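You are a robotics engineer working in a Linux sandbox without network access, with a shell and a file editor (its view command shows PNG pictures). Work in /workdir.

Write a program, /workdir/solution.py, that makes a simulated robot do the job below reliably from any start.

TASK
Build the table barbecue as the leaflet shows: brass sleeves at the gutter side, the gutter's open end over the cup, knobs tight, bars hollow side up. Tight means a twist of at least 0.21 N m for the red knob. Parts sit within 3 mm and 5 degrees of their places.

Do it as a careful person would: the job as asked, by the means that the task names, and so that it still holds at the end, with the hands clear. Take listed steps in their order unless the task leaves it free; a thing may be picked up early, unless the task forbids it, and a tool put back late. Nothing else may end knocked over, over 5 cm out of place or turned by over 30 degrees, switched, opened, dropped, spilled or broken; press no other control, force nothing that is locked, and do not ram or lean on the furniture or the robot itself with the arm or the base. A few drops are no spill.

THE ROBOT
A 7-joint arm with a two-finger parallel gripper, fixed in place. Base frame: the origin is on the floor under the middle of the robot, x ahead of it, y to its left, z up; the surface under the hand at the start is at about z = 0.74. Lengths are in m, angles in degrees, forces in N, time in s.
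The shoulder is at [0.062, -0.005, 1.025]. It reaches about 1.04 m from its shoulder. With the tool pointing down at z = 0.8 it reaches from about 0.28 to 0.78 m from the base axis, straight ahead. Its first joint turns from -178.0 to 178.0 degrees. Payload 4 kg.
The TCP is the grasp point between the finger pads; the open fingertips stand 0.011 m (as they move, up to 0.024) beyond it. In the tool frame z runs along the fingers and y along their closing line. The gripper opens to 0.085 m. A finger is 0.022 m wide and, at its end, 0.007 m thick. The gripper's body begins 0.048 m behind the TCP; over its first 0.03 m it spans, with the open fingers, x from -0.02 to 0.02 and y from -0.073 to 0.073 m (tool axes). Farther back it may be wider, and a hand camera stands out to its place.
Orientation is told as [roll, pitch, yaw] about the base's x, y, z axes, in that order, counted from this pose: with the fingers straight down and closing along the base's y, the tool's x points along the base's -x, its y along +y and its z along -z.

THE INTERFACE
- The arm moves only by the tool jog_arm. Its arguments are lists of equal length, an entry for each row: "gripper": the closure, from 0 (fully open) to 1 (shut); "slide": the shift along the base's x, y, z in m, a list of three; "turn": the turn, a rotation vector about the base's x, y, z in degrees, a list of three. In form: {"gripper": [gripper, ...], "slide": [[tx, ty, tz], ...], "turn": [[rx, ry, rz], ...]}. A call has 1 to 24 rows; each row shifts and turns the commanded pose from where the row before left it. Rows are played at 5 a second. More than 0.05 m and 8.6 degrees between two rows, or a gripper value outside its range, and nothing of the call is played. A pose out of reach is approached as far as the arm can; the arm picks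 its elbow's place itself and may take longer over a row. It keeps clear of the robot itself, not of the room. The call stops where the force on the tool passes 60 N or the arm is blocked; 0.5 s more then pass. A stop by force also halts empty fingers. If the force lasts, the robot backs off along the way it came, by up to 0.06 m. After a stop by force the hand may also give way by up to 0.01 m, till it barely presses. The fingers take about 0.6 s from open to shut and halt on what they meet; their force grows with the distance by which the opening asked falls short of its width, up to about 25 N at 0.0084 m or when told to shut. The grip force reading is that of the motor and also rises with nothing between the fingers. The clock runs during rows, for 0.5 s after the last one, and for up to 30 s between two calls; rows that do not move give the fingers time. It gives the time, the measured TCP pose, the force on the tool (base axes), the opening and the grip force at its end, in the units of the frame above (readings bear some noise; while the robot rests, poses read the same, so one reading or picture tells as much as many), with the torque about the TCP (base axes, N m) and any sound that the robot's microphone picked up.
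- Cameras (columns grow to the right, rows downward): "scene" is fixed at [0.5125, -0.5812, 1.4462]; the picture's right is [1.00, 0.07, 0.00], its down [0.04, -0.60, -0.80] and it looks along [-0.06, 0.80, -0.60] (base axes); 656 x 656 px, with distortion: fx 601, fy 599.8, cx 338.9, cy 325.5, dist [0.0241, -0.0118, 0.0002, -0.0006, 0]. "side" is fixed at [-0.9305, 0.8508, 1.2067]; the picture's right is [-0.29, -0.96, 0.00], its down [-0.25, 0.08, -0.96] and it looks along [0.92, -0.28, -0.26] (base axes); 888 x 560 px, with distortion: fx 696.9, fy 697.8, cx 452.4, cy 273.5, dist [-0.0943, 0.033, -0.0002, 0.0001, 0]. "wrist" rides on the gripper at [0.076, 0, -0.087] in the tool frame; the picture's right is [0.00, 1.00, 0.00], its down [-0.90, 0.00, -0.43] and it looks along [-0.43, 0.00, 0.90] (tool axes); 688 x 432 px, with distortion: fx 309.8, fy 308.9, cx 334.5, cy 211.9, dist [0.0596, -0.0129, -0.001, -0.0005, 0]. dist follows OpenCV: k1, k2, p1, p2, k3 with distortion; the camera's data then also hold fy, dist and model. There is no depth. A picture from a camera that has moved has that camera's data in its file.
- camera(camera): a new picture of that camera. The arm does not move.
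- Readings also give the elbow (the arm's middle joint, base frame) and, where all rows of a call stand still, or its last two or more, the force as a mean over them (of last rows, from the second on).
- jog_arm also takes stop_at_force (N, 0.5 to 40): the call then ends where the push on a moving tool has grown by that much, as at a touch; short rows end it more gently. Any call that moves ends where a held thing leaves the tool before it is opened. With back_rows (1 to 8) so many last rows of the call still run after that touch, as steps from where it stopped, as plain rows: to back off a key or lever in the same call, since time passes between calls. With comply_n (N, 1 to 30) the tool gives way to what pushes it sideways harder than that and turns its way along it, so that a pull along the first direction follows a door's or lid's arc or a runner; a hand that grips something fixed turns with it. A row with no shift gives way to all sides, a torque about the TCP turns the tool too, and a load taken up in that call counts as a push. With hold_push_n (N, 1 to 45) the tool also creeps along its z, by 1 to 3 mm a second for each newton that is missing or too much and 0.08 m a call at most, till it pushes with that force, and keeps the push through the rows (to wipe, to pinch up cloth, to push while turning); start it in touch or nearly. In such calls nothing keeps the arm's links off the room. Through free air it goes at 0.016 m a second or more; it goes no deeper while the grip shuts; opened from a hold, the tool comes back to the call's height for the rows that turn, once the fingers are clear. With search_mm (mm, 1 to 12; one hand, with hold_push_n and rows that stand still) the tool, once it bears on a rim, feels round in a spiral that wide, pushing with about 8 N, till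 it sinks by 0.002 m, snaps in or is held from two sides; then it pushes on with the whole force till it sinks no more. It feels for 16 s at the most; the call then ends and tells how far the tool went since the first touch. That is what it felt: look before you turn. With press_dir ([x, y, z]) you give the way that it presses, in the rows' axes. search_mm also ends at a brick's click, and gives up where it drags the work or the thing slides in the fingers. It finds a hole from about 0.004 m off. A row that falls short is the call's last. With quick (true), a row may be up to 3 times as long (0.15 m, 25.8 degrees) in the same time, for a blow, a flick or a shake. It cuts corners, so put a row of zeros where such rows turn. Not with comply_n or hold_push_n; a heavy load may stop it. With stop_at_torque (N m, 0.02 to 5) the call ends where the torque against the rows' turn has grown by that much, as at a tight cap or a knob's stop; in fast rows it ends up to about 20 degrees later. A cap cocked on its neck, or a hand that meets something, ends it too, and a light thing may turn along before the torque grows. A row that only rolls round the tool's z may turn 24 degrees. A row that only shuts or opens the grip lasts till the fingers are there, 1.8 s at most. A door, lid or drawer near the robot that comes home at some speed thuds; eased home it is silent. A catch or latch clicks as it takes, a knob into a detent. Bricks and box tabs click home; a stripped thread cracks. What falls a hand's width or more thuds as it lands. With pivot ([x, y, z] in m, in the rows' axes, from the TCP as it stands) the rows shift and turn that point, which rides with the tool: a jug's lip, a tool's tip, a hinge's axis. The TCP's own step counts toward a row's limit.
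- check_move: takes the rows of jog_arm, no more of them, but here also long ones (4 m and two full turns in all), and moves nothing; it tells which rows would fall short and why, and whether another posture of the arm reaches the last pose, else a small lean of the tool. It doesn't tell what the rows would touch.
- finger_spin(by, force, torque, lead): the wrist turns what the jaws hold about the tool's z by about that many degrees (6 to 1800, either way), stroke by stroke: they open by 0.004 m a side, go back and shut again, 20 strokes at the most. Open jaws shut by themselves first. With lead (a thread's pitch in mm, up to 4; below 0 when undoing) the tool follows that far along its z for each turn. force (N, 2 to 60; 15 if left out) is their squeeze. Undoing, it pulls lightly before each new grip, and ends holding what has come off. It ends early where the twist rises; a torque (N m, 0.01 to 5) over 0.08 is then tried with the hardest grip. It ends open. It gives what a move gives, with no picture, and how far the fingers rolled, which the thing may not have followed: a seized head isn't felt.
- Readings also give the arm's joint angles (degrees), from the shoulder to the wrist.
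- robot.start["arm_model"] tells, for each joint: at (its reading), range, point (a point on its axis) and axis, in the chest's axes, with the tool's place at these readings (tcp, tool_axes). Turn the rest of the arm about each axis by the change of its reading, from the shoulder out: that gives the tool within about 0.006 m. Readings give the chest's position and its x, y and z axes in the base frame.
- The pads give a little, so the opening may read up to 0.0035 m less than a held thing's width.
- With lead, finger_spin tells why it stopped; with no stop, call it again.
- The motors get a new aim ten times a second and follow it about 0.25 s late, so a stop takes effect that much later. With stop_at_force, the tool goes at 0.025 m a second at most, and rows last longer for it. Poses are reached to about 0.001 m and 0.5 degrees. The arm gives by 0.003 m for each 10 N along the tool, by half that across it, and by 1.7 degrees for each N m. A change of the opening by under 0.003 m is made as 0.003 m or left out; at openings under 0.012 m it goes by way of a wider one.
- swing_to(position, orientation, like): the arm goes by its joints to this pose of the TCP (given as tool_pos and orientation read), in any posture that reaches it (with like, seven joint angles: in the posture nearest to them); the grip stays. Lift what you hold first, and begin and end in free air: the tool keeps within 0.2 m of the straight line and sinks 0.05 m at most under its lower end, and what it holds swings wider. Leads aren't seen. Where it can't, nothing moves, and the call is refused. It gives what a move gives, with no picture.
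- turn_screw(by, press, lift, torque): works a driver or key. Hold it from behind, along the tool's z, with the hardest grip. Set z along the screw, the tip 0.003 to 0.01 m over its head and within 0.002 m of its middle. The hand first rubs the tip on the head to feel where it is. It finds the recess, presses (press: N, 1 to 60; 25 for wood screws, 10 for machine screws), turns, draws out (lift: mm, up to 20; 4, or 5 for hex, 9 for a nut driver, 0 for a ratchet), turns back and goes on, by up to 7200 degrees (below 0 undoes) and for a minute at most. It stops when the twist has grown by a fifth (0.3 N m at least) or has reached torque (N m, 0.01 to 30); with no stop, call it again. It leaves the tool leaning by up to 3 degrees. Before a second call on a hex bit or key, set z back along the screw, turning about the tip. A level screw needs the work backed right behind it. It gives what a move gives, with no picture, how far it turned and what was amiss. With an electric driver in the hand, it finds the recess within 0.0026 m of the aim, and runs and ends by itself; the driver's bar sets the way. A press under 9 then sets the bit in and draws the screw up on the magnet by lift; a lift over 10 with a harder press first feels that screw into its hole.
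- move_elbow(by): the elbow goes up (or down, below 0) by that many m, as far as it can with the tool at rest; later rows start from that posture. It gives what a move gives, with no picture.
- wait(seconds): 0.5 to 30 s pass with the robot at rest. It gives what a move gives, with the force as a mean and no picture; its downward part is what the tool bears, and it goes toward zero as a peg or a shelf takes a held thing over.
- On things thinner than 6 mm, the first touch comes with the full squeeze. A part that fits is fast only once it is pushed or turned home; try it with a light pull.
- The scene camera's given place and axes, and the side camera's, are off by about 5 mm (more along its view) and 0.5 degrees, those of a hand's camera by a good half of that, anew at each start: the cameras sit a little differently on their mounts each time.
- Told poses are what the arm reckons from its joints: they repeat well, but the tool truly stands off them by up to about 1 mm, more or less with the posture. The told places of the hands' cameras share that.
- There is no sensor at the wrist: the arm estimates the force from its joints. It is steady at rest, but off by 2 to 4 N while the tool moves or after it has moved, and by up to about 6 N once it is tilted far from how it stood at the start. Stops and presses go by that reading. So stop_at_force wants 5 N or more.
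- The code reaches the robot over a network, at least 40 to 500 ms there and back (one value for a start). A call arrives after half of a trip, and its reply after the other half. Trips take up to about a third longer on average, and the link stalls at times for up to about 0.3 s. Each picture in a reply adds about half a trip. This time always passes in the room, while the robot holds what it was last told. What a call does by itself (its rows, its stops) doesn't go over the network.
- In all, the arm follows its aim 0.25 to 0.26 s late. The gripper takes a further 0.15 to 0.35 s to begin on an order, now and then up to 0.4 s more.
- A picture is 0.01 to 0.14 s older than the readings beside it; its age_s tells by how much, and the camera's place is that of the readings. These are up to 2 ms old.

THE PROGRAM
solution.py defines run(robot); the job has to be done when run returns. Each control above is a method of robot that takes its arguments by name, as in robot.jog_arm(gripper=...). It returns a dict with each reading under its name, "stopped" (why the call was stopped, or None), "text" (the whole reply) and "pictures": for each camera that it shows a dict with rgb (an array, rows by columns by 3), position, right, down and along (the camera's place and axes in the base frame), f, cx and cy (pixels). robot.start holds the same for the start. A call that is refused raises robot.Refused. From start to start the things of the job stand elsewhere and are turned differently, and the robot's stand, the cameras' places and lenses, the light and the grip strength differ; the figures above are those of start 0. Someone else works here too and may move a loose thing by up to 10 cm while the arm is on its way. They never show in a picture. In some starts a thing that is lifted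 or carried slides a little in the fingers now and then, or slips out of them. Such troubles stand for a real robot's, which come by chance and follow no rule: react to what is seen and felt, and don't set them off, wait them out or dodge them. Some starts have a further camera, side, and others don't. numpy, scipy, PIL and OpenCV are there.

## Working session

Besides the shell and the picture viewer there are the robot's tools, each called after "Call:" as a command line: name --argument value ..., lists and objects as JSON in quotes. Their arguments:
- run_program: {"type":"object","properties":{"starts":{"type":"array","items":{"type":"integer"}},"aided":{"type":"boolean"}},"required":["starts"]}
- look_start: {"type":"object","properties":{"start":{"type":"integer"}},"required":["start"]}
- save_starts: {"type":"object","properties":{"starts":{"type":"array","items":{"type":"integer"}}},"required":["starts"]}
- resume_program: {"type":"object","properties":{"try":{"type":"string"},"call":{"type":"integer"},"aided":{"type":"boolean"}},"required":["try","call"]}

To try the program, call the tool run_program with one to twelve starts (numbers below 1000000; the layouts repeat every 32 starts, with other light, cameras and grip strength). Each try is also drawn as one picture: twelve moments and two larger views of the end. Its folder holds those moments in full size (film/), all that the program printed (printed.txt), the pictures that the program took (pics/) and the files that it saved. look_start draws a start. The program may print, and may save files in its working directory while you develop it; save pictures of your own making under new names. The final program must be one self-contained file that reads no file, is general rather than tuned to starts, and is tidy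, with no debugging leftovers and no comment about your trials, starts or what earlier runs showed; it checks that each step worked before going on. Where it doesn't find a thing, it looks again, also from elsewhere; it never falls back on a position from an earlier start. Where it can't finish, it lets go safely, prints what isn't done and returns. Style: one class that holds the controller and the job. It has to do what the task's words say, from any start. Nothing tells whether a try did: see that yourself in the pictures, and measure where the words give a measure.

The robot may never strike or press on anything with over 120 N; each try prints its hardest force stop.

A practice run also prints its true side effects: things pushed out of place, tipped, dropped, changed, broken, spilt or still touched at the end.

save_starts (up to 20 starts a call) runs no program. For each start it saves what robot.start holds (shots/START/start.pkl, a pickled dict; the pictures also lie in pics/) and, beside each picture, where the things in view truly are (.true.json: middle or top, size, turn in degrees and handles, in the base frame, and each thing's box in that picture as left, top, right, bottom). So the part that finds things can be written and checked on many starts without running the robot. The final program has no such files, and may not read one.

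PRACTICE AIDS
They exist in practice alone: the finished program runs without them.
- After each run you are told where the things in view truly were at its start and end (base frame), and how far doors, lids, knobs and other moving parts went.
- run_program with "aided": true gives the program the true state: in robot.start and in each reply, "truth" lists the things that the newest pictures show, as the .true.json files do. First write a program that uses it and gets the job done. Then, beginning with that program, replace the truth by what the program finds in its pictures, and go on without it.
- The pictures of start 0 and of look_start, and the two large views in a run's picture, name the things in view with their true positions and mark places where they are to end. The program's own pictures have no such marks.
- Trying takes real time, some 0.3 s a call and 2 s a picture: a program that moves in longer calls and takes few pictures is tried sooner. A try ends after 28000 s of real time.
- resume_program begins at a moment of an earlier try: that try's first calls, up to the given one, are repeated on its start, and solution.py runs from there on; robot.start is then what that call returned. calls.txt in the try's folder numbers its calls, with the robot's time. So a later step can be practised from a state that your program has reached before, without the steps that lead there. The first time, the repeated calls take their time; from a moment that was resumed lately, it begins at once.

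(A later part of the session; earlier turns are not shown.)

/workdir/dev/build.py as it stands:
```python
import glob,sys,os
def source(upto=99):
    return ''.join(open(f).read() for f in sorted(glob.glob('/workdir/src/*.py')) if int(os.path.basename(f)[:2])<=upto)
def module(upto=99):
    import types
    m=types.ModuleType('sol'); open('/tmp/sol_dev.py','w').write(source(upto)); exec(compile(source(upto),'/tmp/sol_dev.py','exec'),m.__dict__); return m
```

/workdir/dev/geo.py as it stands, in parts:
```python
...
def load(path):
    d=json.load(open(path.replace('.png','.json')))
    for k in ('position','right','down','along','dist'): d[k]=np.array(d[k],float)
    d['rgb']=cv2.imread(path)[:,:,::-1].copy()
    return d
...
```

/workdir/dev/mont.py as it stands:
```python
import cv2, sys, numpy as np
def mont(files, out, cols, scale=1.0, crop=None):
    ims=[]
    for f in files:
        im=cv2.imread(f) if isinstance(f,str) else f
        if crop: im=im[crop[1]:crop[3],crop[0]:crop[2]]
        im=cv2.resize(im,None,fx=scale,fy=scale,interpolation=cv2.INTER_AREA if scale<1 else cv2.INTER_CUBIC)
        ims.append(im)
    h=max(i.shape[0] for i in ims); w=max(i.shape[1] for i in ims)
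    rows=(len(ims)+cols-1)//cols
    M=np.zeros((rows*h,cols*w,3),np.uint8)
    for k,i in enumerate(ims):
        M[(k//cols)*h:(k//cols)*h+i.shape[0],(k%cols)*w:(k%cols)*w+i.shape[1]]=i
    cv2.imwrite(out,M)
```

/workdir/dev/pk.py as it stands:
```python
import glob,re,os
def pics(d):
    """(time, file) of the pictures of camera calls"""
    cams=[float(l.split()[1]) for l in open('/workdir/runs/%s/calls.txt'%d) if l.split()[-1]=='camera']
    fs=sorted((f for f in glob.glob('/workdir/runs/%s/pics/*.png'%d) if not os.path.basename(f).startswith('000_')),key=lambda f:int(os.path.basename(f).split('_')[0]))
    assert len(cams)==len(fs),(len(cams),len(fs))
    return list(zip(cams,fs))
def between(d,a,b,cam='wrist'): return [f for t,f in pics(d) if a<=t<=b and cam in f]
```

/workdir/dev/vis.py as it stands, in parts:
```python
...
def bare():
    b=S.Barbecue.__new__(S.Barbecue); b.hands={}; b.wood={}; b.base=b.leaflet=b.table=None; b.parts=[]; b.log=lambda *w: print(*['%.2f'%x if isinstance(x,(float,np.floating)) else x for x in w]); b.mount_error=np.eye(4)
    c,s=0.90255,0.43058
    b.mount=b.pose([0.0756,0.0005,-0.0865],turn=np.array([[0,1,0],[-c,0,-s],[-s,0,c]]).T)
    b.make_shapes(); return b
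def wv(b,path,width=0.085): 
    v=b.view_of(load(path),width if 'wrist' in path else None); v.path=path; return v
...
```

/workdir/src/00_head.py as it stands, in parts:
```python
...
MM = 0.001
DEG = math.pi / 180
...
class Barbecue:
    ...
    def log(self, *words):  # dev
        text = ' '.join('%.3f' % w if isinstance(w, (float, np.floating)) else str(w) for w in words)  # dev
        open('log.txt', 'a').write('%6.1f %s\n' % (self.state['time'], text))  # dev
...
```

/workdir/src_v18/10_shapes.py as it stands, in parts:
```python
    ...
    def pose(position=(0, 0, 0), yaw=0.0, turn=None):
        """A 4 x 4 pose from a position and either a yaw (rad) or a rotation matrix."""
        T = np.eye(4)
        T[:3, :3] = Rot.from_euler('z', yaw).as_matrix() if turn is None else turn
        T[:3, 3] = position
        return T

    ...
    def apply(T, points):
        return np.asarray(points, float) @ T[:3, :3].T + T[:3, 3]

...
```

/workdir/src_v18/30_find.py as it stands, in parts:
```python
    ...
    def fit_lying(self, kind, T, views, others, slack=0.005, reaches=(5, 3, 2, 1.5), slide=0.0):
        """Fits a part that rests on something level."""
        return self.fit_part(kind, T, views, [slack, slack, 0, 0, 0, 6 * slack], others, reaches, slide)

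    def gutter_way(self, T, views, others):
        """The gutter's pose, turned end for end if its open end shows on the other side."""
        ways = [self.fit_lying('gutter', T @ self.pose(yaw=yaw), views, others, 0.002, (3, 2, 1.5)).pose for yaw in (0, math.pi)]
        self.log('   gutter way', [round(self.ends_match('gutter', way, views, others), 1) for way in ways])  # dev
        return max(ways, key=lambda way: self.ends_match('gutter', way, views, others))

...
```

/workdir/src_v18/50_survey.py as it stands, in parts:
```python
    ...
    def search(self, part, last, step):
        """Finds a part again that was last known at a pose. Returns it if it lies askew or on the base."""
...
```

```bash
cd /workdir && python - <<'E'
import glob,re,numpy as np
rows=[]
for d in sorted(glob.glob('runs/019_*')):
    L=open(d+'/log.txt').read().split('\n'); kind=None; R=[]
    for i,l in enumerate(L):
        if ' STEP ' in l: kind=l.split('STEP ')[1][:5]
        if ' variant ' in l:
            a=[float(x) for x in re.findall(r'-?\d+\.?\d*',L[i-1][7:])]; b=[float(x) for x in re.findall(r'-?\d+\.?\d*',l[7:])]
            R.append(a[:1]+a[2:5]+b[:4]+b[7:11])
    R=np.array(R); rows.append(R)
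    print(d[-7:],'share free %.3f fixed %.3f staged %.3f'%tuple(R[:,[0,4,8]].mean(0)),'z free %.2f±%.2f staged %.2f±%.2f'%(R[:,3].mean(),R[:,3].std(),R[:,11].mean(),R[:,11].std()),
      'xy rms free %.2f fixed %.2f staged %.2f'%tuple(np.sqrt((R[:,k:k+2]**2).sum(1).mean()) for k in(1,5,9)),'diff %.2f max %.2f'%(np.linalg.norm(R[:,1:3]-R[:,5:7],axis=1).mean(),np.linalg.norm(R[:,1:3]-R[:,5:7],axis=1).max()),
      'pair free %.2f fixed %.2f'%tuple(np.median(np.linalg.norm(np.diff(R[:,k:k+2],axis=0)[::2],axis=1)) for k in(1,5)))
E
grep -h " base 0" runs/019_start41/log.txt runs/019_start44/log.txt | grep -v "   base" | cut -c1-150
```

```text
start34 share free 0.721 fixed 0.701 staged 0.706 z free -0.10±0.49 staged -0.01±0.27 xy rms free 0.69 fixed 0.70 staged 0.75 diff 0.26 max 1.22 pair free 0.14 fixed 0.14
start35 share free 0.699 fixed 0.675 staged 0.684 z free -0.26±0.53 staged -0.05±0.25 xy rms free 0.82 fixed 0.77 staged 0.80 diff 0.25 max 1.77 pair free 0.41 fixed 0.36
start41 share free 0.753 fixed 0.719 staged 0.740 z free -0.05±0.90 staged -0.05±0.49 xy rms free 1.96 fixed 1.96 staged 2.05 diff 0.43 max 1.75 pair free 0.30 fixed 0.32
start44 share free 0.665 fixed 0.647 staged 0.665 z free -0.07±0.61 staged -0.04±0.39 xy rms free 0.98 fixed 0.85 staged 0.90 diff 0.31 max 1.22 pair free 0.32 fixed 0.22
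start61 share free 0.693 fixed 0.661 staged 0.670 z free -0.46±0.63 staged -0.01±0.35 xy rms free 0.96 fixed 0.93 staged 1.07 diff 0.43 max 1.44 pair free 0.41 fixed 0.36
start62 share free 0.706 fixed 0.682 staged 0.703 z free -0.06±0.81 staged 0.11±0.37 xy rms free 0.89 fixed 0.78 staged 0.86 diff 0.40 max 2.34 pair free 0.28 fixed 0.22
start63 share free 0.677 fixed 0.646 staged 0.661 z free -0.19±0.61 staged -0.00±0.40 xy rms free 1.20 fixed 1.26 staged 1.28 diff 0.26 max 1.10 pair free 0.25 fixed 0.32
start70 share free 0.770 fixed 0.720 staged 0.735 z free -0.32±0.70 staged -0.02±0.43 xy rms free 0.90 fixed 0.90 staged 0.97 diff 0.38 max 0.99 pair free 0.28 fixed 0.22
  47.0 base 0.753 0.071 [600.1 -101.6 740.0 | -0.00 0.00 89.50] [1.2 2.0 4.6 | -0.14 -0.13 0.28]
  47.0 base 0.822 0.778 [600.1 -101.5 740.0 | -0.00 -0.00 -90.70] [1.2 1.8 4.6 | -0.16 -0.16 0.48]
  19.2 base 0.608 0.017 [530.7 388.3 740.0 | -0.00 0.00 134.80] [1.9 2.2 -2.5 | 0.10 0.22 0.15]
  19.2 base 0.668 0.719 [530.7 388.4 740.0 | -0.00 -0.00 -45.28] [1.9 2.1 -2.5 | 0.08 0.21 0.24]
```

```bash
cd /workdir && ls shots | tr '\n' ' '; ls shots/3 shots/3/pics; head -c 900 shots/3/pics/*scene.true.json; echo; cat runs/019_start35/pics/100_wrist.json 2>/dev/null| head -c 500; ls runs/019_start35/pics | sed -n 60,64p; cat dev/vis.py | head -50
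```

```text
0 1 10 11 12 13 14 15 16 17 18 19 2 20 21 22 23 24 25 26 27 28 29 3 30 31 4 5 6 7 8 9 shots/3:
pics
start.pkl

shots/3/pics:
000_scene.json
000_scene.png
000_scene.true.json
000_side.json
000_side.png
000_side.true.json
000_wrist.json
000_wrist.png
000_wrist.true.json
{"time_s": 0.0, "things": [{"name": "firebrick", "centre": [0.664, 0.191, 0.751], "size": [0.2, 0.055, 0.022], "yaw": 43.0, "tilt": 0, "foot_top_z": [0.74, 0.762], "box": [347, 359, 443, 444]}, {"name": "firebrick", "centre": [0.733, 0.122, 0.751], "size": [0.2, 0.055, 0.022], "yaw": 43.0, "tilt": 0, "foot_top_z": [0.74, 0.762], "box": [386, 390, 484, 482]}, {"name": "fat cup", "centre": [0.843, 0.285, 0.757], "size": [0.035, 0.035, 0.034], "yaw": 83.0, "tilt": 0, "foot_top_z": [0.74, 0.774], "box": [474, 346, 496, 370]}, {"name": "fat gutter", "centre": [0.479, 0.315, 0.75], "size": [0.25, 0.026, 0.02], "yaw": -48.0, "tilt": 0, "foot_top_z": [0.74, 0.76], "box": [260, 302, 348, 390]}, {"name": "notched rail", "centre": [0.788, 0.091, 0.748], "size": [0.3, 0.018, 0.016], "yaw": 45.0, "tilt": 0, "foot_top_z": [0.74, 0.756], "box": [408, 395, 522, 514]}, {"name": "short brass sleeve", "cen
1044_wrist.png
1057_wrist.json
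1057_wrist.png
1060_wrist.json
1060_wrist.png
import sys; sys.path.insert(0,'/workdir/dev')
from geo import *
from mont import mont
import build
S=build.module(); MM=1e-3; DEG=np.pi/180
def bare():
    b=S.Barbecue.__new__(S.Barbecue); b.hands={}; b.wood={}; b.base=b.leaflet=b.table=None; b.parts=[]; b.log=lambda *w: print(*['%.2f'%x if isinstance(x,(float,np.floating)) else x for x in w]); b.mount_error=np.eye(4)
    c,s=0.90255,0.43058
    b.mount=b.pose([0.0756,0.0005,-0.0865],turn=np.array([[0,1,0],[-c,0,-s],[-s,0,c]]).T)
    b.make_shapes(); return b
def wv(b,path,width=0.085): 
    v=b.view_of(load(path),width if 'wrist' in path else None); v.path=path; return v
def draw(b,v,items,scale=2,crop=None,others=(),rot=True):
    im=cv2.resize(cv2.imread(v.path),None,fx=scale,fy=scale,interpolation=cv2.INTER_CUBIC)
    im=(255*(im/255.)**0.8).astype(np.uint8)
    for shape,T in items:
        e=b.match_edges(b.visible_edges(v,shape,T,others),1.5)
        for uv,w,o in zip(e.uv,e.weight,e.offset):
            col=(0,255,0) if w>0.3 and abs(o)<1 else (255,0,255)
            cv2.circle(im,tuple(np.round(((uv+.5)*scale-.5)*16).astype(int).tolist()),14,col,-1,cv2.LINE_AA,4)
    if crop is not None: im=im[int(crop[1]*scale):int(crop[3]*scale),int(crop[0]*scale):int(crop[2]*scale)]
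    return cv2.rotate(im,cv2.ROTATE_180) if rot and v.tool is not None else im
def lines_report(b,shape,T,views,reach=3,others=(),minn=8):
    acc={}
    for v in views:
        e=b.match_edges(b.visible_edges(v,shape,T,others),reach)
        if not len(e.uv): continue
        sl=b.edge_slopes(e,b.apply(T,e.local))@T[:3,:3]
        for i in np.unique(e.lines):
            k=(e.lines==i)&(e.weight>0.3)
            if k.any(): acc.setdefault(i,[]).append((sl[k],e.offset[k],e.weight[k]))
    for i,L in sorted(acc.items()):
        if i<0: continue
        J,r,w=[np.concatenate(x) for x in zip(*L)]
        if len(r)<minn: continue
        p=shape.points[shape.lines==i]; t=shape.tangents[shape.lines==i]; J=J*MM
        ring=np.abs(t@t[0]).min()<0.9
        x=np.zeros(3)
        for it in range(10):
            ww=w/(1+((r-J@x)/0.6)**2); x=np.linalg.solve(J.T@(J*ww[:,None])+np.eye(3)*0.5,J.T@(ww*r))
        sd=np.sqrt(np.diag(np.linalg.inv(J.T@(J*ww[:,None])+np.eye(3)*0.5)))
        m=p.mean(0)/MM
        print('%3d'%i,'ring' if ring else 'xyz'[np.abs(t[0]).argmax()],np.round(m,1),'->',' '.join('%.1f'%a if s<0.5 else '-' for a,s in zip(m+x,sd)),'n',len(r),'r %.2f'%np.median(np.abs(r-J@x)))
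def around(b,v,P,r):
    uv=b.project(v,np.array([P]))[0]; return [max(0,int(uv[0]-r)),max(0,int(uv[1]-r)),int(uv[0]+r),int(uv[1]+r)]
def ortho(b,v,T,x0,x1,y0,y1,z,s=0.25,axis=2):
    X,Y=np.meshgrid(np.arange(x0,x1,s),np.arange(y1,y0,-s))
    P=np.insert(np.stack([X,Y],-1),axis,z,axis=2)*MM
    uv=b.project(v,b.apply(T,P))
    im=b.sample(cv2.imread(v.path),uv,cv2.INTER_LANCZOS4)
```

```bash
cd /workdir && cat > dev/e1.py <<'E'
from vis import *
from pk import *
import pickle,json,re,glob
NAMES={'firebrick':'brick','fat gutter':'gutter','notched rail':'rail','grill bar':'bar'}
class U(pickle.Unpickler):
    def find_class(s,m,n):
        return super().find_class(m,n)
out=[]
for d in [x.split('/')[-1] for x in sorted(glob.glob('/workdir/runs/01[89]_*'))]:
    n=int(d.split('start')[1]); b=bare(); st=pickle.load(open('/workdir/runs/%s/state9.pkl'%d,'rb')); b.mount_error=st['mount_error']; b.mount=st['mount']
    truth=[t for f in glob.glob('/workdir/shots/%d/pics/*.true.json'%(n%32)) for t in json.load(open(f))['things'] if t['name'] in NAMES]
    P=pics(d); L=open('/workdir/runs/%s/log.txt'%d).read().split('\n'); B=st['base'].pose
    for i,l in enumerate(L):
        m=re.search(r'STEP (gutter|bar|brick|rail) .*pitch (\d+).*from \[(\S+) (\S+) (\S+)',l)
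        if not m or 'recheck' not in L[i+1]: continue
        kind=m[1]; p=b.apply(B,np.array([float(x) for x in m.groups()[2:]])*MM)
        ts=[t for t in truth if NAMES[t['name']]==kind and np.linalg.norm(np.array(t['centre'][:2])-p[:2])<0.008]
        if not ts: continue
        t=ts[0]; T=b.pose([*t['centre'][:2],0.74],t['yaw']*DEG); t0=float(L[i+1].split()[0])
        f=[f for tt,f in P if tt>=t0 and 'wrist' in f][0]; v=wv(b,f)
        if kind=='gutter': T=b.gutter_way(T,[v],[]) if False else T
        best=None
        for flip in ((0,np.pi) if kind=='gutter' else (0,)):
            fit=b.fit_lying(kind,T@b.pose(yaw=flip),[v],[],0.004,(8,5,3,2,1.5),0.012); fit.flip=flip
            if best is None: best=fit
        e=(np.linalg.inv(T)@best.pose)[:3,3]/MM; fw=np.sign(T[:3,0]@v.tool[:3,0])
        out.append((kind,d,fw,e[0]*fw,e[1]*fw,int(m[2])))
for k in ('brick','rail','bar','gutter'):
    R=np.array([o[2:] for o in out if o[0]==k]); print(k,len(R),'forward %.2f ± %.2f   side %.2f ± %.2f'%(R[:,1].mean(),R[:,1].std(),R[:,2].mean(),R[:,2].std()))
for o in out:
    if o[0]=='gutter': print(o[1],o[2],'%.1f %.1f'%o[3:5],o[5])
for d in sorted(set(o[1] for o in out)): print(d,[round(float(o[3]),1) for o in out if o[1]==d and o[0]=='bar'],[round(float(o[3]),1) for o in out if o[1]==d and o[0] in('rail','brick')])
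E
cd dev && python e1.py
```

```text
brick 24 forward -0.27 ± 0.93   side -0.89 ± 0.87
rail 22 forward -0.11 ± 0.58   side -0.24 ± 0.58
bar 55 forward 0.45 ± 4.77   side -0.18 ± 1.67
gutter 10 forward -0.38 ± 0.85   side 0.04 ± 0.50
018_start17 -1.0 0.2 0.1 20
018_start22 1.0 0.1 0.2 20
018_start7 1.0 -0.3 -1.1 20
019_start34 -1.0 -1.2 0.6 20
019_start35 1.0 -1.0 0.6 20
019_start41 1.0 1.3 0.1 20
019_start44 1.0 -1.1 0.3 20
019_start62 1.0 -0.9 0.2 40
019_start63 1.0 -1.5 -0.1 20
019_start70 -1.0 0.5 -0.5 20
018_start17 [-2.3, 7.2, -7.9, -0.6, -0.1, -0.3] [0.6, 0.4, 0.5, 0.1]
018_start22 [3.3, 6.7, 3.8, 3.8, -0.1, 0.1] [-0.5, -0.6, -0.4, -0.4]
018_start7 [-0.8, -1.3, 4.3, -9.5, -9.5, -3.5, -0.1] [-1.2, -1.1, -1.2, -0.7]
019_start34 [0.4, -3.7, 1.7, -1.8, -0.3, 10.6] [0.5, -0.1, 0.0, 0.1]
019_start35 [11.3, -1.7, -8.1, -6.8, 0.0, -0.0] [0.2, 0.2, 0.8, -0.2]
019_start41 [0.2, 9.8, -4.0, 3.6, -0.1, -4.0] [0.6, 0.6, -0.2, -0.6]
019_start44 [0.8, -1.3, 6.6, 1.2, 0.5, -0.0] [-1.0, -1.3, -1.5, -0.1, 0.3]
019_start61 [] [0.4, 0.7, -2.8, 0.6, 0.3]
019_start62 [-1.0, 5.9, 0.9, -10.0, 0.4, 0.0] [-0.7, -0.7, -0.6, -0.9]
019_start63 [9.9, 3.7, 5.0, 0.0, 3.0, -1.0] [0.7, 1.3, 0.7, 0.8]
019_start70 [] [-1.0, -0.3, -1.0, -0.6]
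```

```bash
cd /workdir/dev && sed -i "s/t\['yaw'\]\*DEG)/(t['yaw']+90*(kind=='bar'))*DEG)/" e1.py && python e1.py | grep -v -E "^01.*-?1.0 -?[0-9.]+ -?[0-9.]+ [0-9]+$"
```

```text
brick 24 forward -0.27 ± 0.93   side -0.89 ± 0.87
rail 22 forward -0.11 ± 0.58   side -0.24 ± 0.58
bar 55 forward 0.13 ± 0.84   side -0.16 ± 0.68
gutter 10 forward -0.38 ± 0.85   side 0.04 ± 0.50
018_start17 [1.8, 2.2, 2.3, 1.7, 1.5, 1.4] [0.6, 0.4, 0.5, 0.1]
018_start22 [-0.9, -1.0, -0.8, -0.2, -0.3, -0.6] [-0.5, -0.6, -0.4, -0.4]
018_start7 [-1.0, -1.2, -0.3, -0.5, 0.9, -1.2, -0.9] [-1.2, -1.1, -1.2, -0.7]
019_start34 [0.1, 0.2, 0.1, 0.2, -0.5, 0.8] [0.5, -0.1, 0.0, 0.1]
019_start35 [0.2, 0.6, -0.0, 0.8, 0.7, -0.1] [0.2, 0.2, 0.8, -0.2]
019_start41 [0.4, -0.5, -0.1, -0.2, -0.1, 0.4] [0.6, 0.6, -0.2, -0.6]
019_start44 [-0.0, 0.5, 0.2, 0.5, 0.4, -0.3] [-1.0, -1.3, -1.5, -0.1, 0.3]
019_start61 [] [0.4, 0.7, -2.8, 0.6, 0.3]
019_start62 [-0.4, -0.3, -0.6, -0.8, -0.8, -0.8] [-0.7, -0.7, -0.6, -0.9]
019_start63 [1.4, 0.3, 1.2, 0.7, 0.5, -0.4] [0.7, 1.3, 0.7, 0.8]
019_start70 [] [-1.0, -0.3, -1.0, -0.6]
```

```bash
cd /workdir && ls && wc -l src/*.py && cat src/00_head.py src/10_shapes.py src/15_models.py
```

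```text
__pycache__
dev
pics
runs
shots
solution.py
src
src_v16
src_v18
start0
v
   93 src/00_head.py
  132 src/10_shapes.py
   60 src/15_models.py
  167 src/20_camera.py
  157 src/30_find.py
  213 src/40_arm.py
  170 src/50_survey.py
  143 src/60_plan.py
  204 src/70_handle.py
   82 src/80_knobs.py
  108 src/90_job.py
 1529 total
"""Builds the table barbecue as its leaflet shows."""
import math
from types import SimpleNamespace as Obj

import cv2
import numpy as np
from scipy.spatial import ConvexHull
from scipy.spatial.transform import Rotation as Rot

MM = 0.001
DEG = math.pi / 180
UP = np.array([0.0, 0.0, 1.0])
TABLE = 0.74
MOUNT_SPREAD = (3 * MM, 3 * MM, 6 * MM) + (0.4 * DEG,) * 3
FINGERS_DOWN = np.diag([-1.0, 1.0, -1.0])
FULL_OPENING = 0.085
HAND_LENGTH = 0.3095
STRETCH = (0.26, 0.725)
WRIST_TURN = 150 * DEG
CELL = 2.5 * MM

# Colours as log(red / green) and log(green / blue), counted from the table's wood, with their spread.
TINTS = {'wood': ((0.0, 0.0), 0.045), 'grey': ((-0.19, -0.35), 0.09), 'clay': ((0.16, -0.08), 0.045),
         'red': ((0.7, -0.3), 0.17), 'copper': ((0.27, 0.18), 0.1), 'brass': ((0.03, 0.32), 0.1)}

# For each kind: how many there are, its colour, its footprint, two heights at which it fills that footprint,
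# how far over its foot the fingertips stay (all in mm), and the pitch of the hand that suits it (degrees).
KINDS = {
    'base': Obj(count=1, tint='grey', size=(300, 190), levels=(22, 46), round=False),
    'brick': Obj(count=2, tint='clay', size=(200, 55), levels=(2, 20), round=False, tips=7, pitch=20),
    'gutter': Obj(count=1, tint='copper', size=(250, 26), levels=(8, 18), round=False, tips=5, pitch=20),
    'bar': Obj(count=6, tint='grey', size=(230, 24), levels=(15, 21), round=False, tips=9, pitch=20),
    'rail': Obj(count=2, tint='grey', size=(300, 18), levels=(3, 11), round=False, tips=2.5, pitch=10),
    'knob': Obj(count=4, tint='red', size=(28, 28), levels=(6, 19), round=True, tips=4, pitch=10),
    'cup': Obj(count=1, tint='grey', size=(35, 35), levels=(32, 34), round=True, tips=11, pitch=10),
    'brass sleeve': Obj(count=2, tint='brass', size=(21, 21), levels=(5, 20), round=True, tips=4, pitch=10),
    'black sleeve': Obj(count=2, tint='grey', size=(21, 21), levels=(5, 30), round=True, tips=9, pitch=10)}

# The leaflet's steps. Places are in mm in the base's frame: x towards the cup's end, y away from the gutter's side.
# Each has the height over it at which the part meets what holds it.
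STEPS = ([('brick', (0, y, 24.3), 5) for y in (40.4, -40.4)]
         + [('cup', (131.6, -120, 9), 6.5), ('gutter', (0, -116, 50), 6)]
         + [('brass sleeve', (x, -80, 50), 48) for x in (-135, 135)]
         + [('black sleeve', (x, 80, 50), 58) for x in (-135, 135)]
         + [('rail', (0, 80, 82), 26), ('rail', (0, -80, 72), 26)]
         + [('knob', (x, y, z), 10) for y, z in ((80, 98), (-80, 88)) for x in (-135, 135)]
         + [('bar', (x, 0, 79.3), 9) for x in range(-100, 101, 40)])
BAR_SLOPE = math.atan2(10, 160)
ON_POSTS = ('brass sleeve', 'black sleeve', 'rail', 'knob')
MOST_ROLL = {'brick': 10, 'rail': 20}
THREAD_LEAD = 1.25 * MM / (2 * math.pi)
THREAD_LENGTH = 8 * MM
RIDGE = 30 * DEG
TIGHT = 0.21


def wrap(angle):
    return (angle + math.pi) % (2 * math.pi) - math.pi


class Barbecue:
    """The controller and the job."""

    def __init__(self, robot):
        self.robot = robot
        start = robot.start
        model = start['arm_model']
        self.shoulder = np.array(start['chest position']) + [model['point'][0][0], model['point'][0][1], 0]
        self.aim, self.bias, self.sightings = None, np.zeros(3), []
        self.note(start)
        self.closure = 0.0
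        self.mount, self.mount_error = np.eye(4), np.eye(4)
        self.mount = np.linalg.inv(self.tool) @ self.view_of(start['pictures']['wrist']).told
        self.hands, self.wood = {}, {}
        self.make_shapes()
        self.base = self.leaflet = self.table = None
        self.parts, self.held = [], None
        self.steps = [Obj(number=number, kind=kind, local=self.place_pose(kind, place), entry=entry * MM,
                          listed=True, slack=False) for number, (kind, place, entry) in enumerate(STEPS, 1)]

    trace = False  # dev
    def tell(self, kind): pass  # dev
    def after(self, step, done): pass  # dev

    def log(self, *words):  # dev
        text = ' '.join('%.3f' % w if isinstance(w, (float, np.floating)) else str(w) for w in words)  # dev
        open('log.txt', 'a').write('%6.1f %s\n' % (self.state['time'], text))  # dev
  # dev
    def show(self, T, frame=None):  # dev
        frame = frame if frame is not None else self.base.pose if self.base is not None else np.eye(4)  # dev
        L = np.linalg.inv(frame) @ T  # dev
        return '[%.1f %.1f %.1f | %.2f %.2f %.2f]' % (*L[:3, 3] / MM, *Rot.from_matrix(L[:3, :3]).as_euler('xyz', degrees=True))  # dev

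    # ------------------------------------------------------------------ shapes

    @staticmethod
    def pose(position=(0, 0, 0), yaw=0.0, turn=None):
        """A 4 x 4 pose from a position and either a yaw (rad) or a rotation matrix."""
        T = np.eye(4)
        T[:3, :3] = Rot.from_euler('z', yaw).as_matrix() if turn is None else turn
        T[:3, 3] = position
        return T

    @staticmethod
    def apply(T, points):
        return np.asarray(points, float) @ T[:3, :3].T + T[:3, 3]

    @staticmethod
    def yaw_of(T):
        return math.atan2(T[1, 0], T[0, 0])

    @staticmethod
    def angle_between(A, B):
        """The angle (degrees) between the rotations of two poses."""
        return math.degrees(Rot.from_matrix(A[:3, :3] @ B[:3, :3].T).magnitude())

    @staticmethod
    def prism(axis, outline, start, end):
        """A convex outline (mm, in the two other axes) drawn out along an axis."""
        outline = np.array(outline, float)
        ends = [np.insert(outline, axis, a, axis=1) * MM for a in (start, end)]
        edges = list(zip(*ends))
        for ring in ends:
            edges += zip(ring, np.roll(ring, 1, axis=0))
        corners = np.vstack(ends)
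        planes = np.unique(ConvexHull(corners).equations.round(7), axis=0)
        return Obj(corners=corners, planes=planes, edges=edges, rod=None)

    def box(self, x0, x1, y0, y1, z0, z1):
        return self.prism(2, [(x0, y0), (x1, y0), (x1, y1), (x0, y1)], z0, z1)

    def rod(self, x, y, radius, z0, z1):
        """An upright cylinder (mm)."""
        a = np.arange(20) * math.pi / 10
        solid = self.prism(2, np.c_[x + radius * np.cos(a), y + radius * np.sin(a)], z0, z1)
        solid.edges, solid.rod = [], np.array([x, y, radius, z0, z1]) * MM
        return solid

    def shape(self, solids, rings=(), step=3.0, filler=()):
        """Samples the creases and rims of a union of solids.

        Rings (x, y, radius, z) are the rims of holes; filler solids take up room but show no edges.
        """
        rods = [s.rod for s in solids if s.rod is not None]
        points, tangents, lines = [], [], []
        for a, b in (edge for s in solids for edge in s.edges):
            length = np.linalg.norm(b - a)
            n = max(1, round(length / (step * MM)))
            points.append(a + np.outer((np.arange(n) + 0.5) / n, b - a))
            tangents.append(np.tile((b - a) / length, (n, 1)))
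        circles = [(x, y, r, z) for x, y, r, z0, z1 in rods for z in (z0, z1)]
        for x, y, r, z in circles + [np.array(ring) * MM for ring in rings]:
            n = max(16, round(2 * math.pi * r / (step * MM)))
            a = np.arange(n) * 2 * math.pi / n
            points.append(np.c_[x + r * np.cos(a), y + r * np.sin(a), np.full(n, z)])
            tangents.append(np.c_[-np.sin(a), np.cos(a), np.zeros(n)])
        lines = np.concatenate([np.full(len(p), i) for i, p in enumerate(points)])
        points, tangents = np.vstack(points), np.vstack(tangents)
        keep = self.is_crease(solids, points, tangents) | (lines > lines.max() - len(circles) - len(rings))
        solids = solids + list(filler)
        corners = np.vstack([s.corners for s in solids])
        low, high = corners.min(0), corners.max(0)
        return Obj(solids=solids, rods=rods, step=step * MM, points=points[keep], tangents=tangents[keep],
                   lines=lines[keep], low=low, high=high, skin=np.vstack([points, corners]),
                   hull=solids if len(solids) < 3 else [self.box(*np.c_[low, high].ravel() / MM)])

    @staticmethod
    def is_crease(solids, points, tangents):
        """False for samples that lie inside the union or on a flat joint of two solids."""
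        u = np.cross(tangents, [0.31, 0.57, 0.76])
        u /= np.linalg.norm(u, axis=1, keepdims=True)
        a = np.arange(24) * math.pi / 12
        around = points[:, None] + 0.3 * MM * (u[:, None] * np.cos(a)[:, None]
                                               + np.cross(tangents, u)[:, None] * np.sin(a)[:, None])
        inside = np.zeros(around.shape[:2], bool)
        for s in solids:
            inside |= (around @ s.planes[:, :3].T + s.planes[:, 3]).max(-1) < 1e-6
        count = inside.sum(1)
        return (count < 11) | ((count > 13) & (count < 22))

    @staticmethod
    def hidden(solids, points, eye):
        """True where a solid lies between a point and the eye (all in one frame)."""
        out = np.zeros(len(points), bool)
        rays = eye - points
        first = 0.3 * MM / np.linalg.norm(rays, axis=1)
        for s in solids:
            height = points @ s.planes[:, :3].T + s.planes[:, 3] + 0.15 * MM
            slope = rays @ s.planes[:, :3].T
            slope[np.abs(slope) < 1e-12] = 1e-12
            t = -height / slope
            enter = np.maximum(np.where(slope < 0, t, 0).max(1), first)
            out |= enter < np.where(slope > 0, t, 1).min(1)
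        return out

    def contour(self, shape, eye):
        """The edge samples of a shape that an eye (in the shape's frame) sees, with the rods' flanks."""
        points, tangents, lines = [shape.points], [shape.tangents], [shape.lines]
        for x, y, r, z0, z1 in shape.rods:
            way = math.atan2(eye[1] - y, eye[0] - x)
            far = math.hypot(eye[0] - x, eye[1] - y)
            if far > 1.2 * r:
                z = np.arange(z0 + shape.step / 2, z1, shape.step)
                for a in (way - math.acos(r / far), way + math.acos(r / far)):
                    points.append(np.c_[np.full((len(z), 2), (x + r * math.cos(a), y + r * math.sin(a))), z])
                    tangents.append(np.tile(UP, (len(z), 1)))
                    lines.append(np.full(len(z), -1))
        points, tangents, lines = np.vstack(points), np.vstack(tangents), np.concatenate(lines)
        seen = ~self.hidden(shape.solids, points, eye)
        return points[seen], tangents[seen], lines[seen]

    def clearance(self, shape, T, things, table=True):
        """About the least distance (m, 0.02 at most) from a shape at pose T to the table and to things."""
        least = min(0.02, self.apply(T, shape.skin)[:, 2].min() - TABLE) if table else 0.02
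        for thing in things:
            other, between = self.shapes[thing.kind], np.linalg.inv(thing.pose) @ T
            for points, body in ((self.apply(between, shape.skin), other),
                                 (self.apply(np.linalg.inv(between), other.skin), shape)):
                points = points[((points > body.low - 0.02) & (points < body.high + 0.02)).all(1)]
                if not len(points):
                    break
                for s in body.solids:
                    least = min(least, (points @ s.planes[:, :3].T + s.planes[:, 3]).max(1).min())
        return least

    def make_shapes(self):
        """The parts and the base in mm: x runs along a thing, z up from its foot."""
        box, rod, prism = self.box, self.rod, self.prism
        base = [box(-149.8, 149.8, -94.8, 94.8, 20, 25), box(107.4, 156.6, -142.5, -97, 9, 15.5),
                box(107.4, 156.6, -145, -95, 5, 9)]
        rail, bar, gutter = [], [], [box(-125, 125, -10, 10, 6, 8.5), box(-125, -122.5, -10, 10, 6, 20)]
        for s in (-1, 1):
            base += [box(-149.8, 149.8, 92 * s, 94.8 * s, 25, 47.8), box(147 * s, 149.8 * s, -94.8, 94.8, 25, 47.8),
                     box(-101.5, 101.5, 7.4 * s, 11.2 * s, 25, 29.5), box(-101.5, 101.5, 69.5 * s, 73.3 * s, 25, 29.5),
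                     box(65.2 * s, 74.8 * s, -134.8, -94.8, 40.5, 48), box(65.2 * s, 74.8 * s, -132, -100, 48, 55),
                     box(65.2 * s, 74.8 * s, -132, -130, 55, 60.5), box(65.2 * s, 74.8 * s, -102, -100, 55, 60.5)]
            bar += [prism(0, [(0, 5.3), (12 * s, 17.2), (9.5 * s, 18.1), (0, 9)], -115, 115),
                    prism(0, [(12 * s, 17.2), (12 * s, 22), (9.5 * s, 22), (9.5 * s, 18.1)], -115, 115)]
            gutter += [box(-125, 125, 10 * s, 12.9 * s, 6, 20), box(77 * s, 80 * s, -11, 11, 0, 6)]
            rail += [prism(1, [(100 * s, 0), (150 * s, 0), (150 * s, 16), (109 * s, 16), (100 * s, 7)], -9, 9)]
            for t in (-1, 1):
                base += [box(123 * s, 147 * s, 68 * t, 92 * t, 25, 50), rod(135 * s, 80 * t, 3.8, 50, 103 + 5 * t),
                         box(101.5 * s, 105.3 * s, 7.4 * t, 73.3 * t, 25, 29.5)]
                bar += [prism(0, [(0, 0), (11.8 * s, 0), (11.8 * s, 17), (0, 5.3)], 92.8 * t, 96.6 * t)]
        rail += [prism(1, [(x, 0), (x + 40, 0), (x + 40, 7), (x + 31, 16), (x + 9, 16), (x, 7)], -9, 9)
                 for x in range(-100, 100, 40)]
        angle, radius = np.arange(48) * math.pi / 24, np.tile([14.1, 13.0, 12.85, 13.0], 12)
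        knob = prism(2, np.c_[radius * np.cos(angle), radius * np.sin(angle)], 4.6, 20)
        knob.edges, knob.planes = knob.edges[:48:4] + knob.edges[48:], rod(0, 0, 12.55, 4.6, 20).planes
        self.shapes = {
            'base': self.shape(base, [(131.6, -120, 18.8, 15.5)], 4.0,
                               [box(152 * s, 178 * s, -42, 42, 31, 45) for s in (-1, 1)]),
            'leaflet': self.shape([prism(0, [(0, 1), (139, 263), (139.5, 262.7), (0.5, 0.7)], -210, 210)], step=8.0,
                                  filler=[prism(0, [(3, 1), (139, 255), (200, 1)], -208, 208)]),
            'brick': self.shape([box(-100, 100, -27.3, 27.3, 0.5, 21.6)]),
            'cup': self.shape([rod(0, 0, 17.5, 1, 34)], [(0, 0, 15.8, 34)], 2.0),
            'gutter': self.shape(gutter),
            'brass sleeve': self.shape([rod(0, 0, 10.45, 0, 22)], [(0, 0, 4.4, 22)], 1.5),
            'black sleeve': self.shape([rod(0, 0, 10.45, 0, 32)], [(0, 0, 4.4, 32)], 1.5),
            'rail': self.shape(rail, [(x, 0, 4.65, 16) for x in (-135, 135)]),
            'knob': self.shape([knob], step=2.0, filler=[rod(0, 0, 7, 0, 4.6)]),
            'bar': self.shape(bar)}

    @staticmethod
    def tip_length(width):
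        """How far the fingertips stand beyond the TCP at an opening."""
        return math.sqrt(0.057 ** 2 - (width / 2 - 0.0057) ** 2) - 0.0329

    def hand_shape(self, width):
        """The hand at an opening, in the tool frame; its cover is what it hides from its own camera."""
        key = round(width / MM)
        if key not in self.hands:
            w, tip = key / 2, self.tip_length(key * MM) / MM
            links = [(11, [(w, tip), (w + 7.5, tip), (w + 16, tip - 36), (w, tip - 39)]),
                     (14, [(w + 3, tip - 38), (w + 19, tip - 32), (w + 44, tip - 58), (w + 3, tip - 62)]),
                     (20, [(w + 3, tip - 50), (w + 18, tip - 50), (22, -100), (7, -100)]),
                     (10, [(w + 28, tip - 48), (w + 42, tip - 50), (80, -100), (30, -100)])]
            solids = [self.prism(0, np.array(outline) * (s, 1), -half, half) for half, outline in links for s in (-1, 1)]
            solids.append(self.box(-20, 20, -40, 40, -100, -53))
            body = [self.rod(0, 0, 43, -250, -85), self.box(55, 108, -20, 20, -125, -72),
                    self.box(-62, -38, -20, 20, -120, -78), self.box(40, 88, -48, 48, -175, -125)]
            self.hands[key] = self.shape(solids + body, step=5.0)
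            self.hands[key].cover = solids
        return self.hands[key]
```

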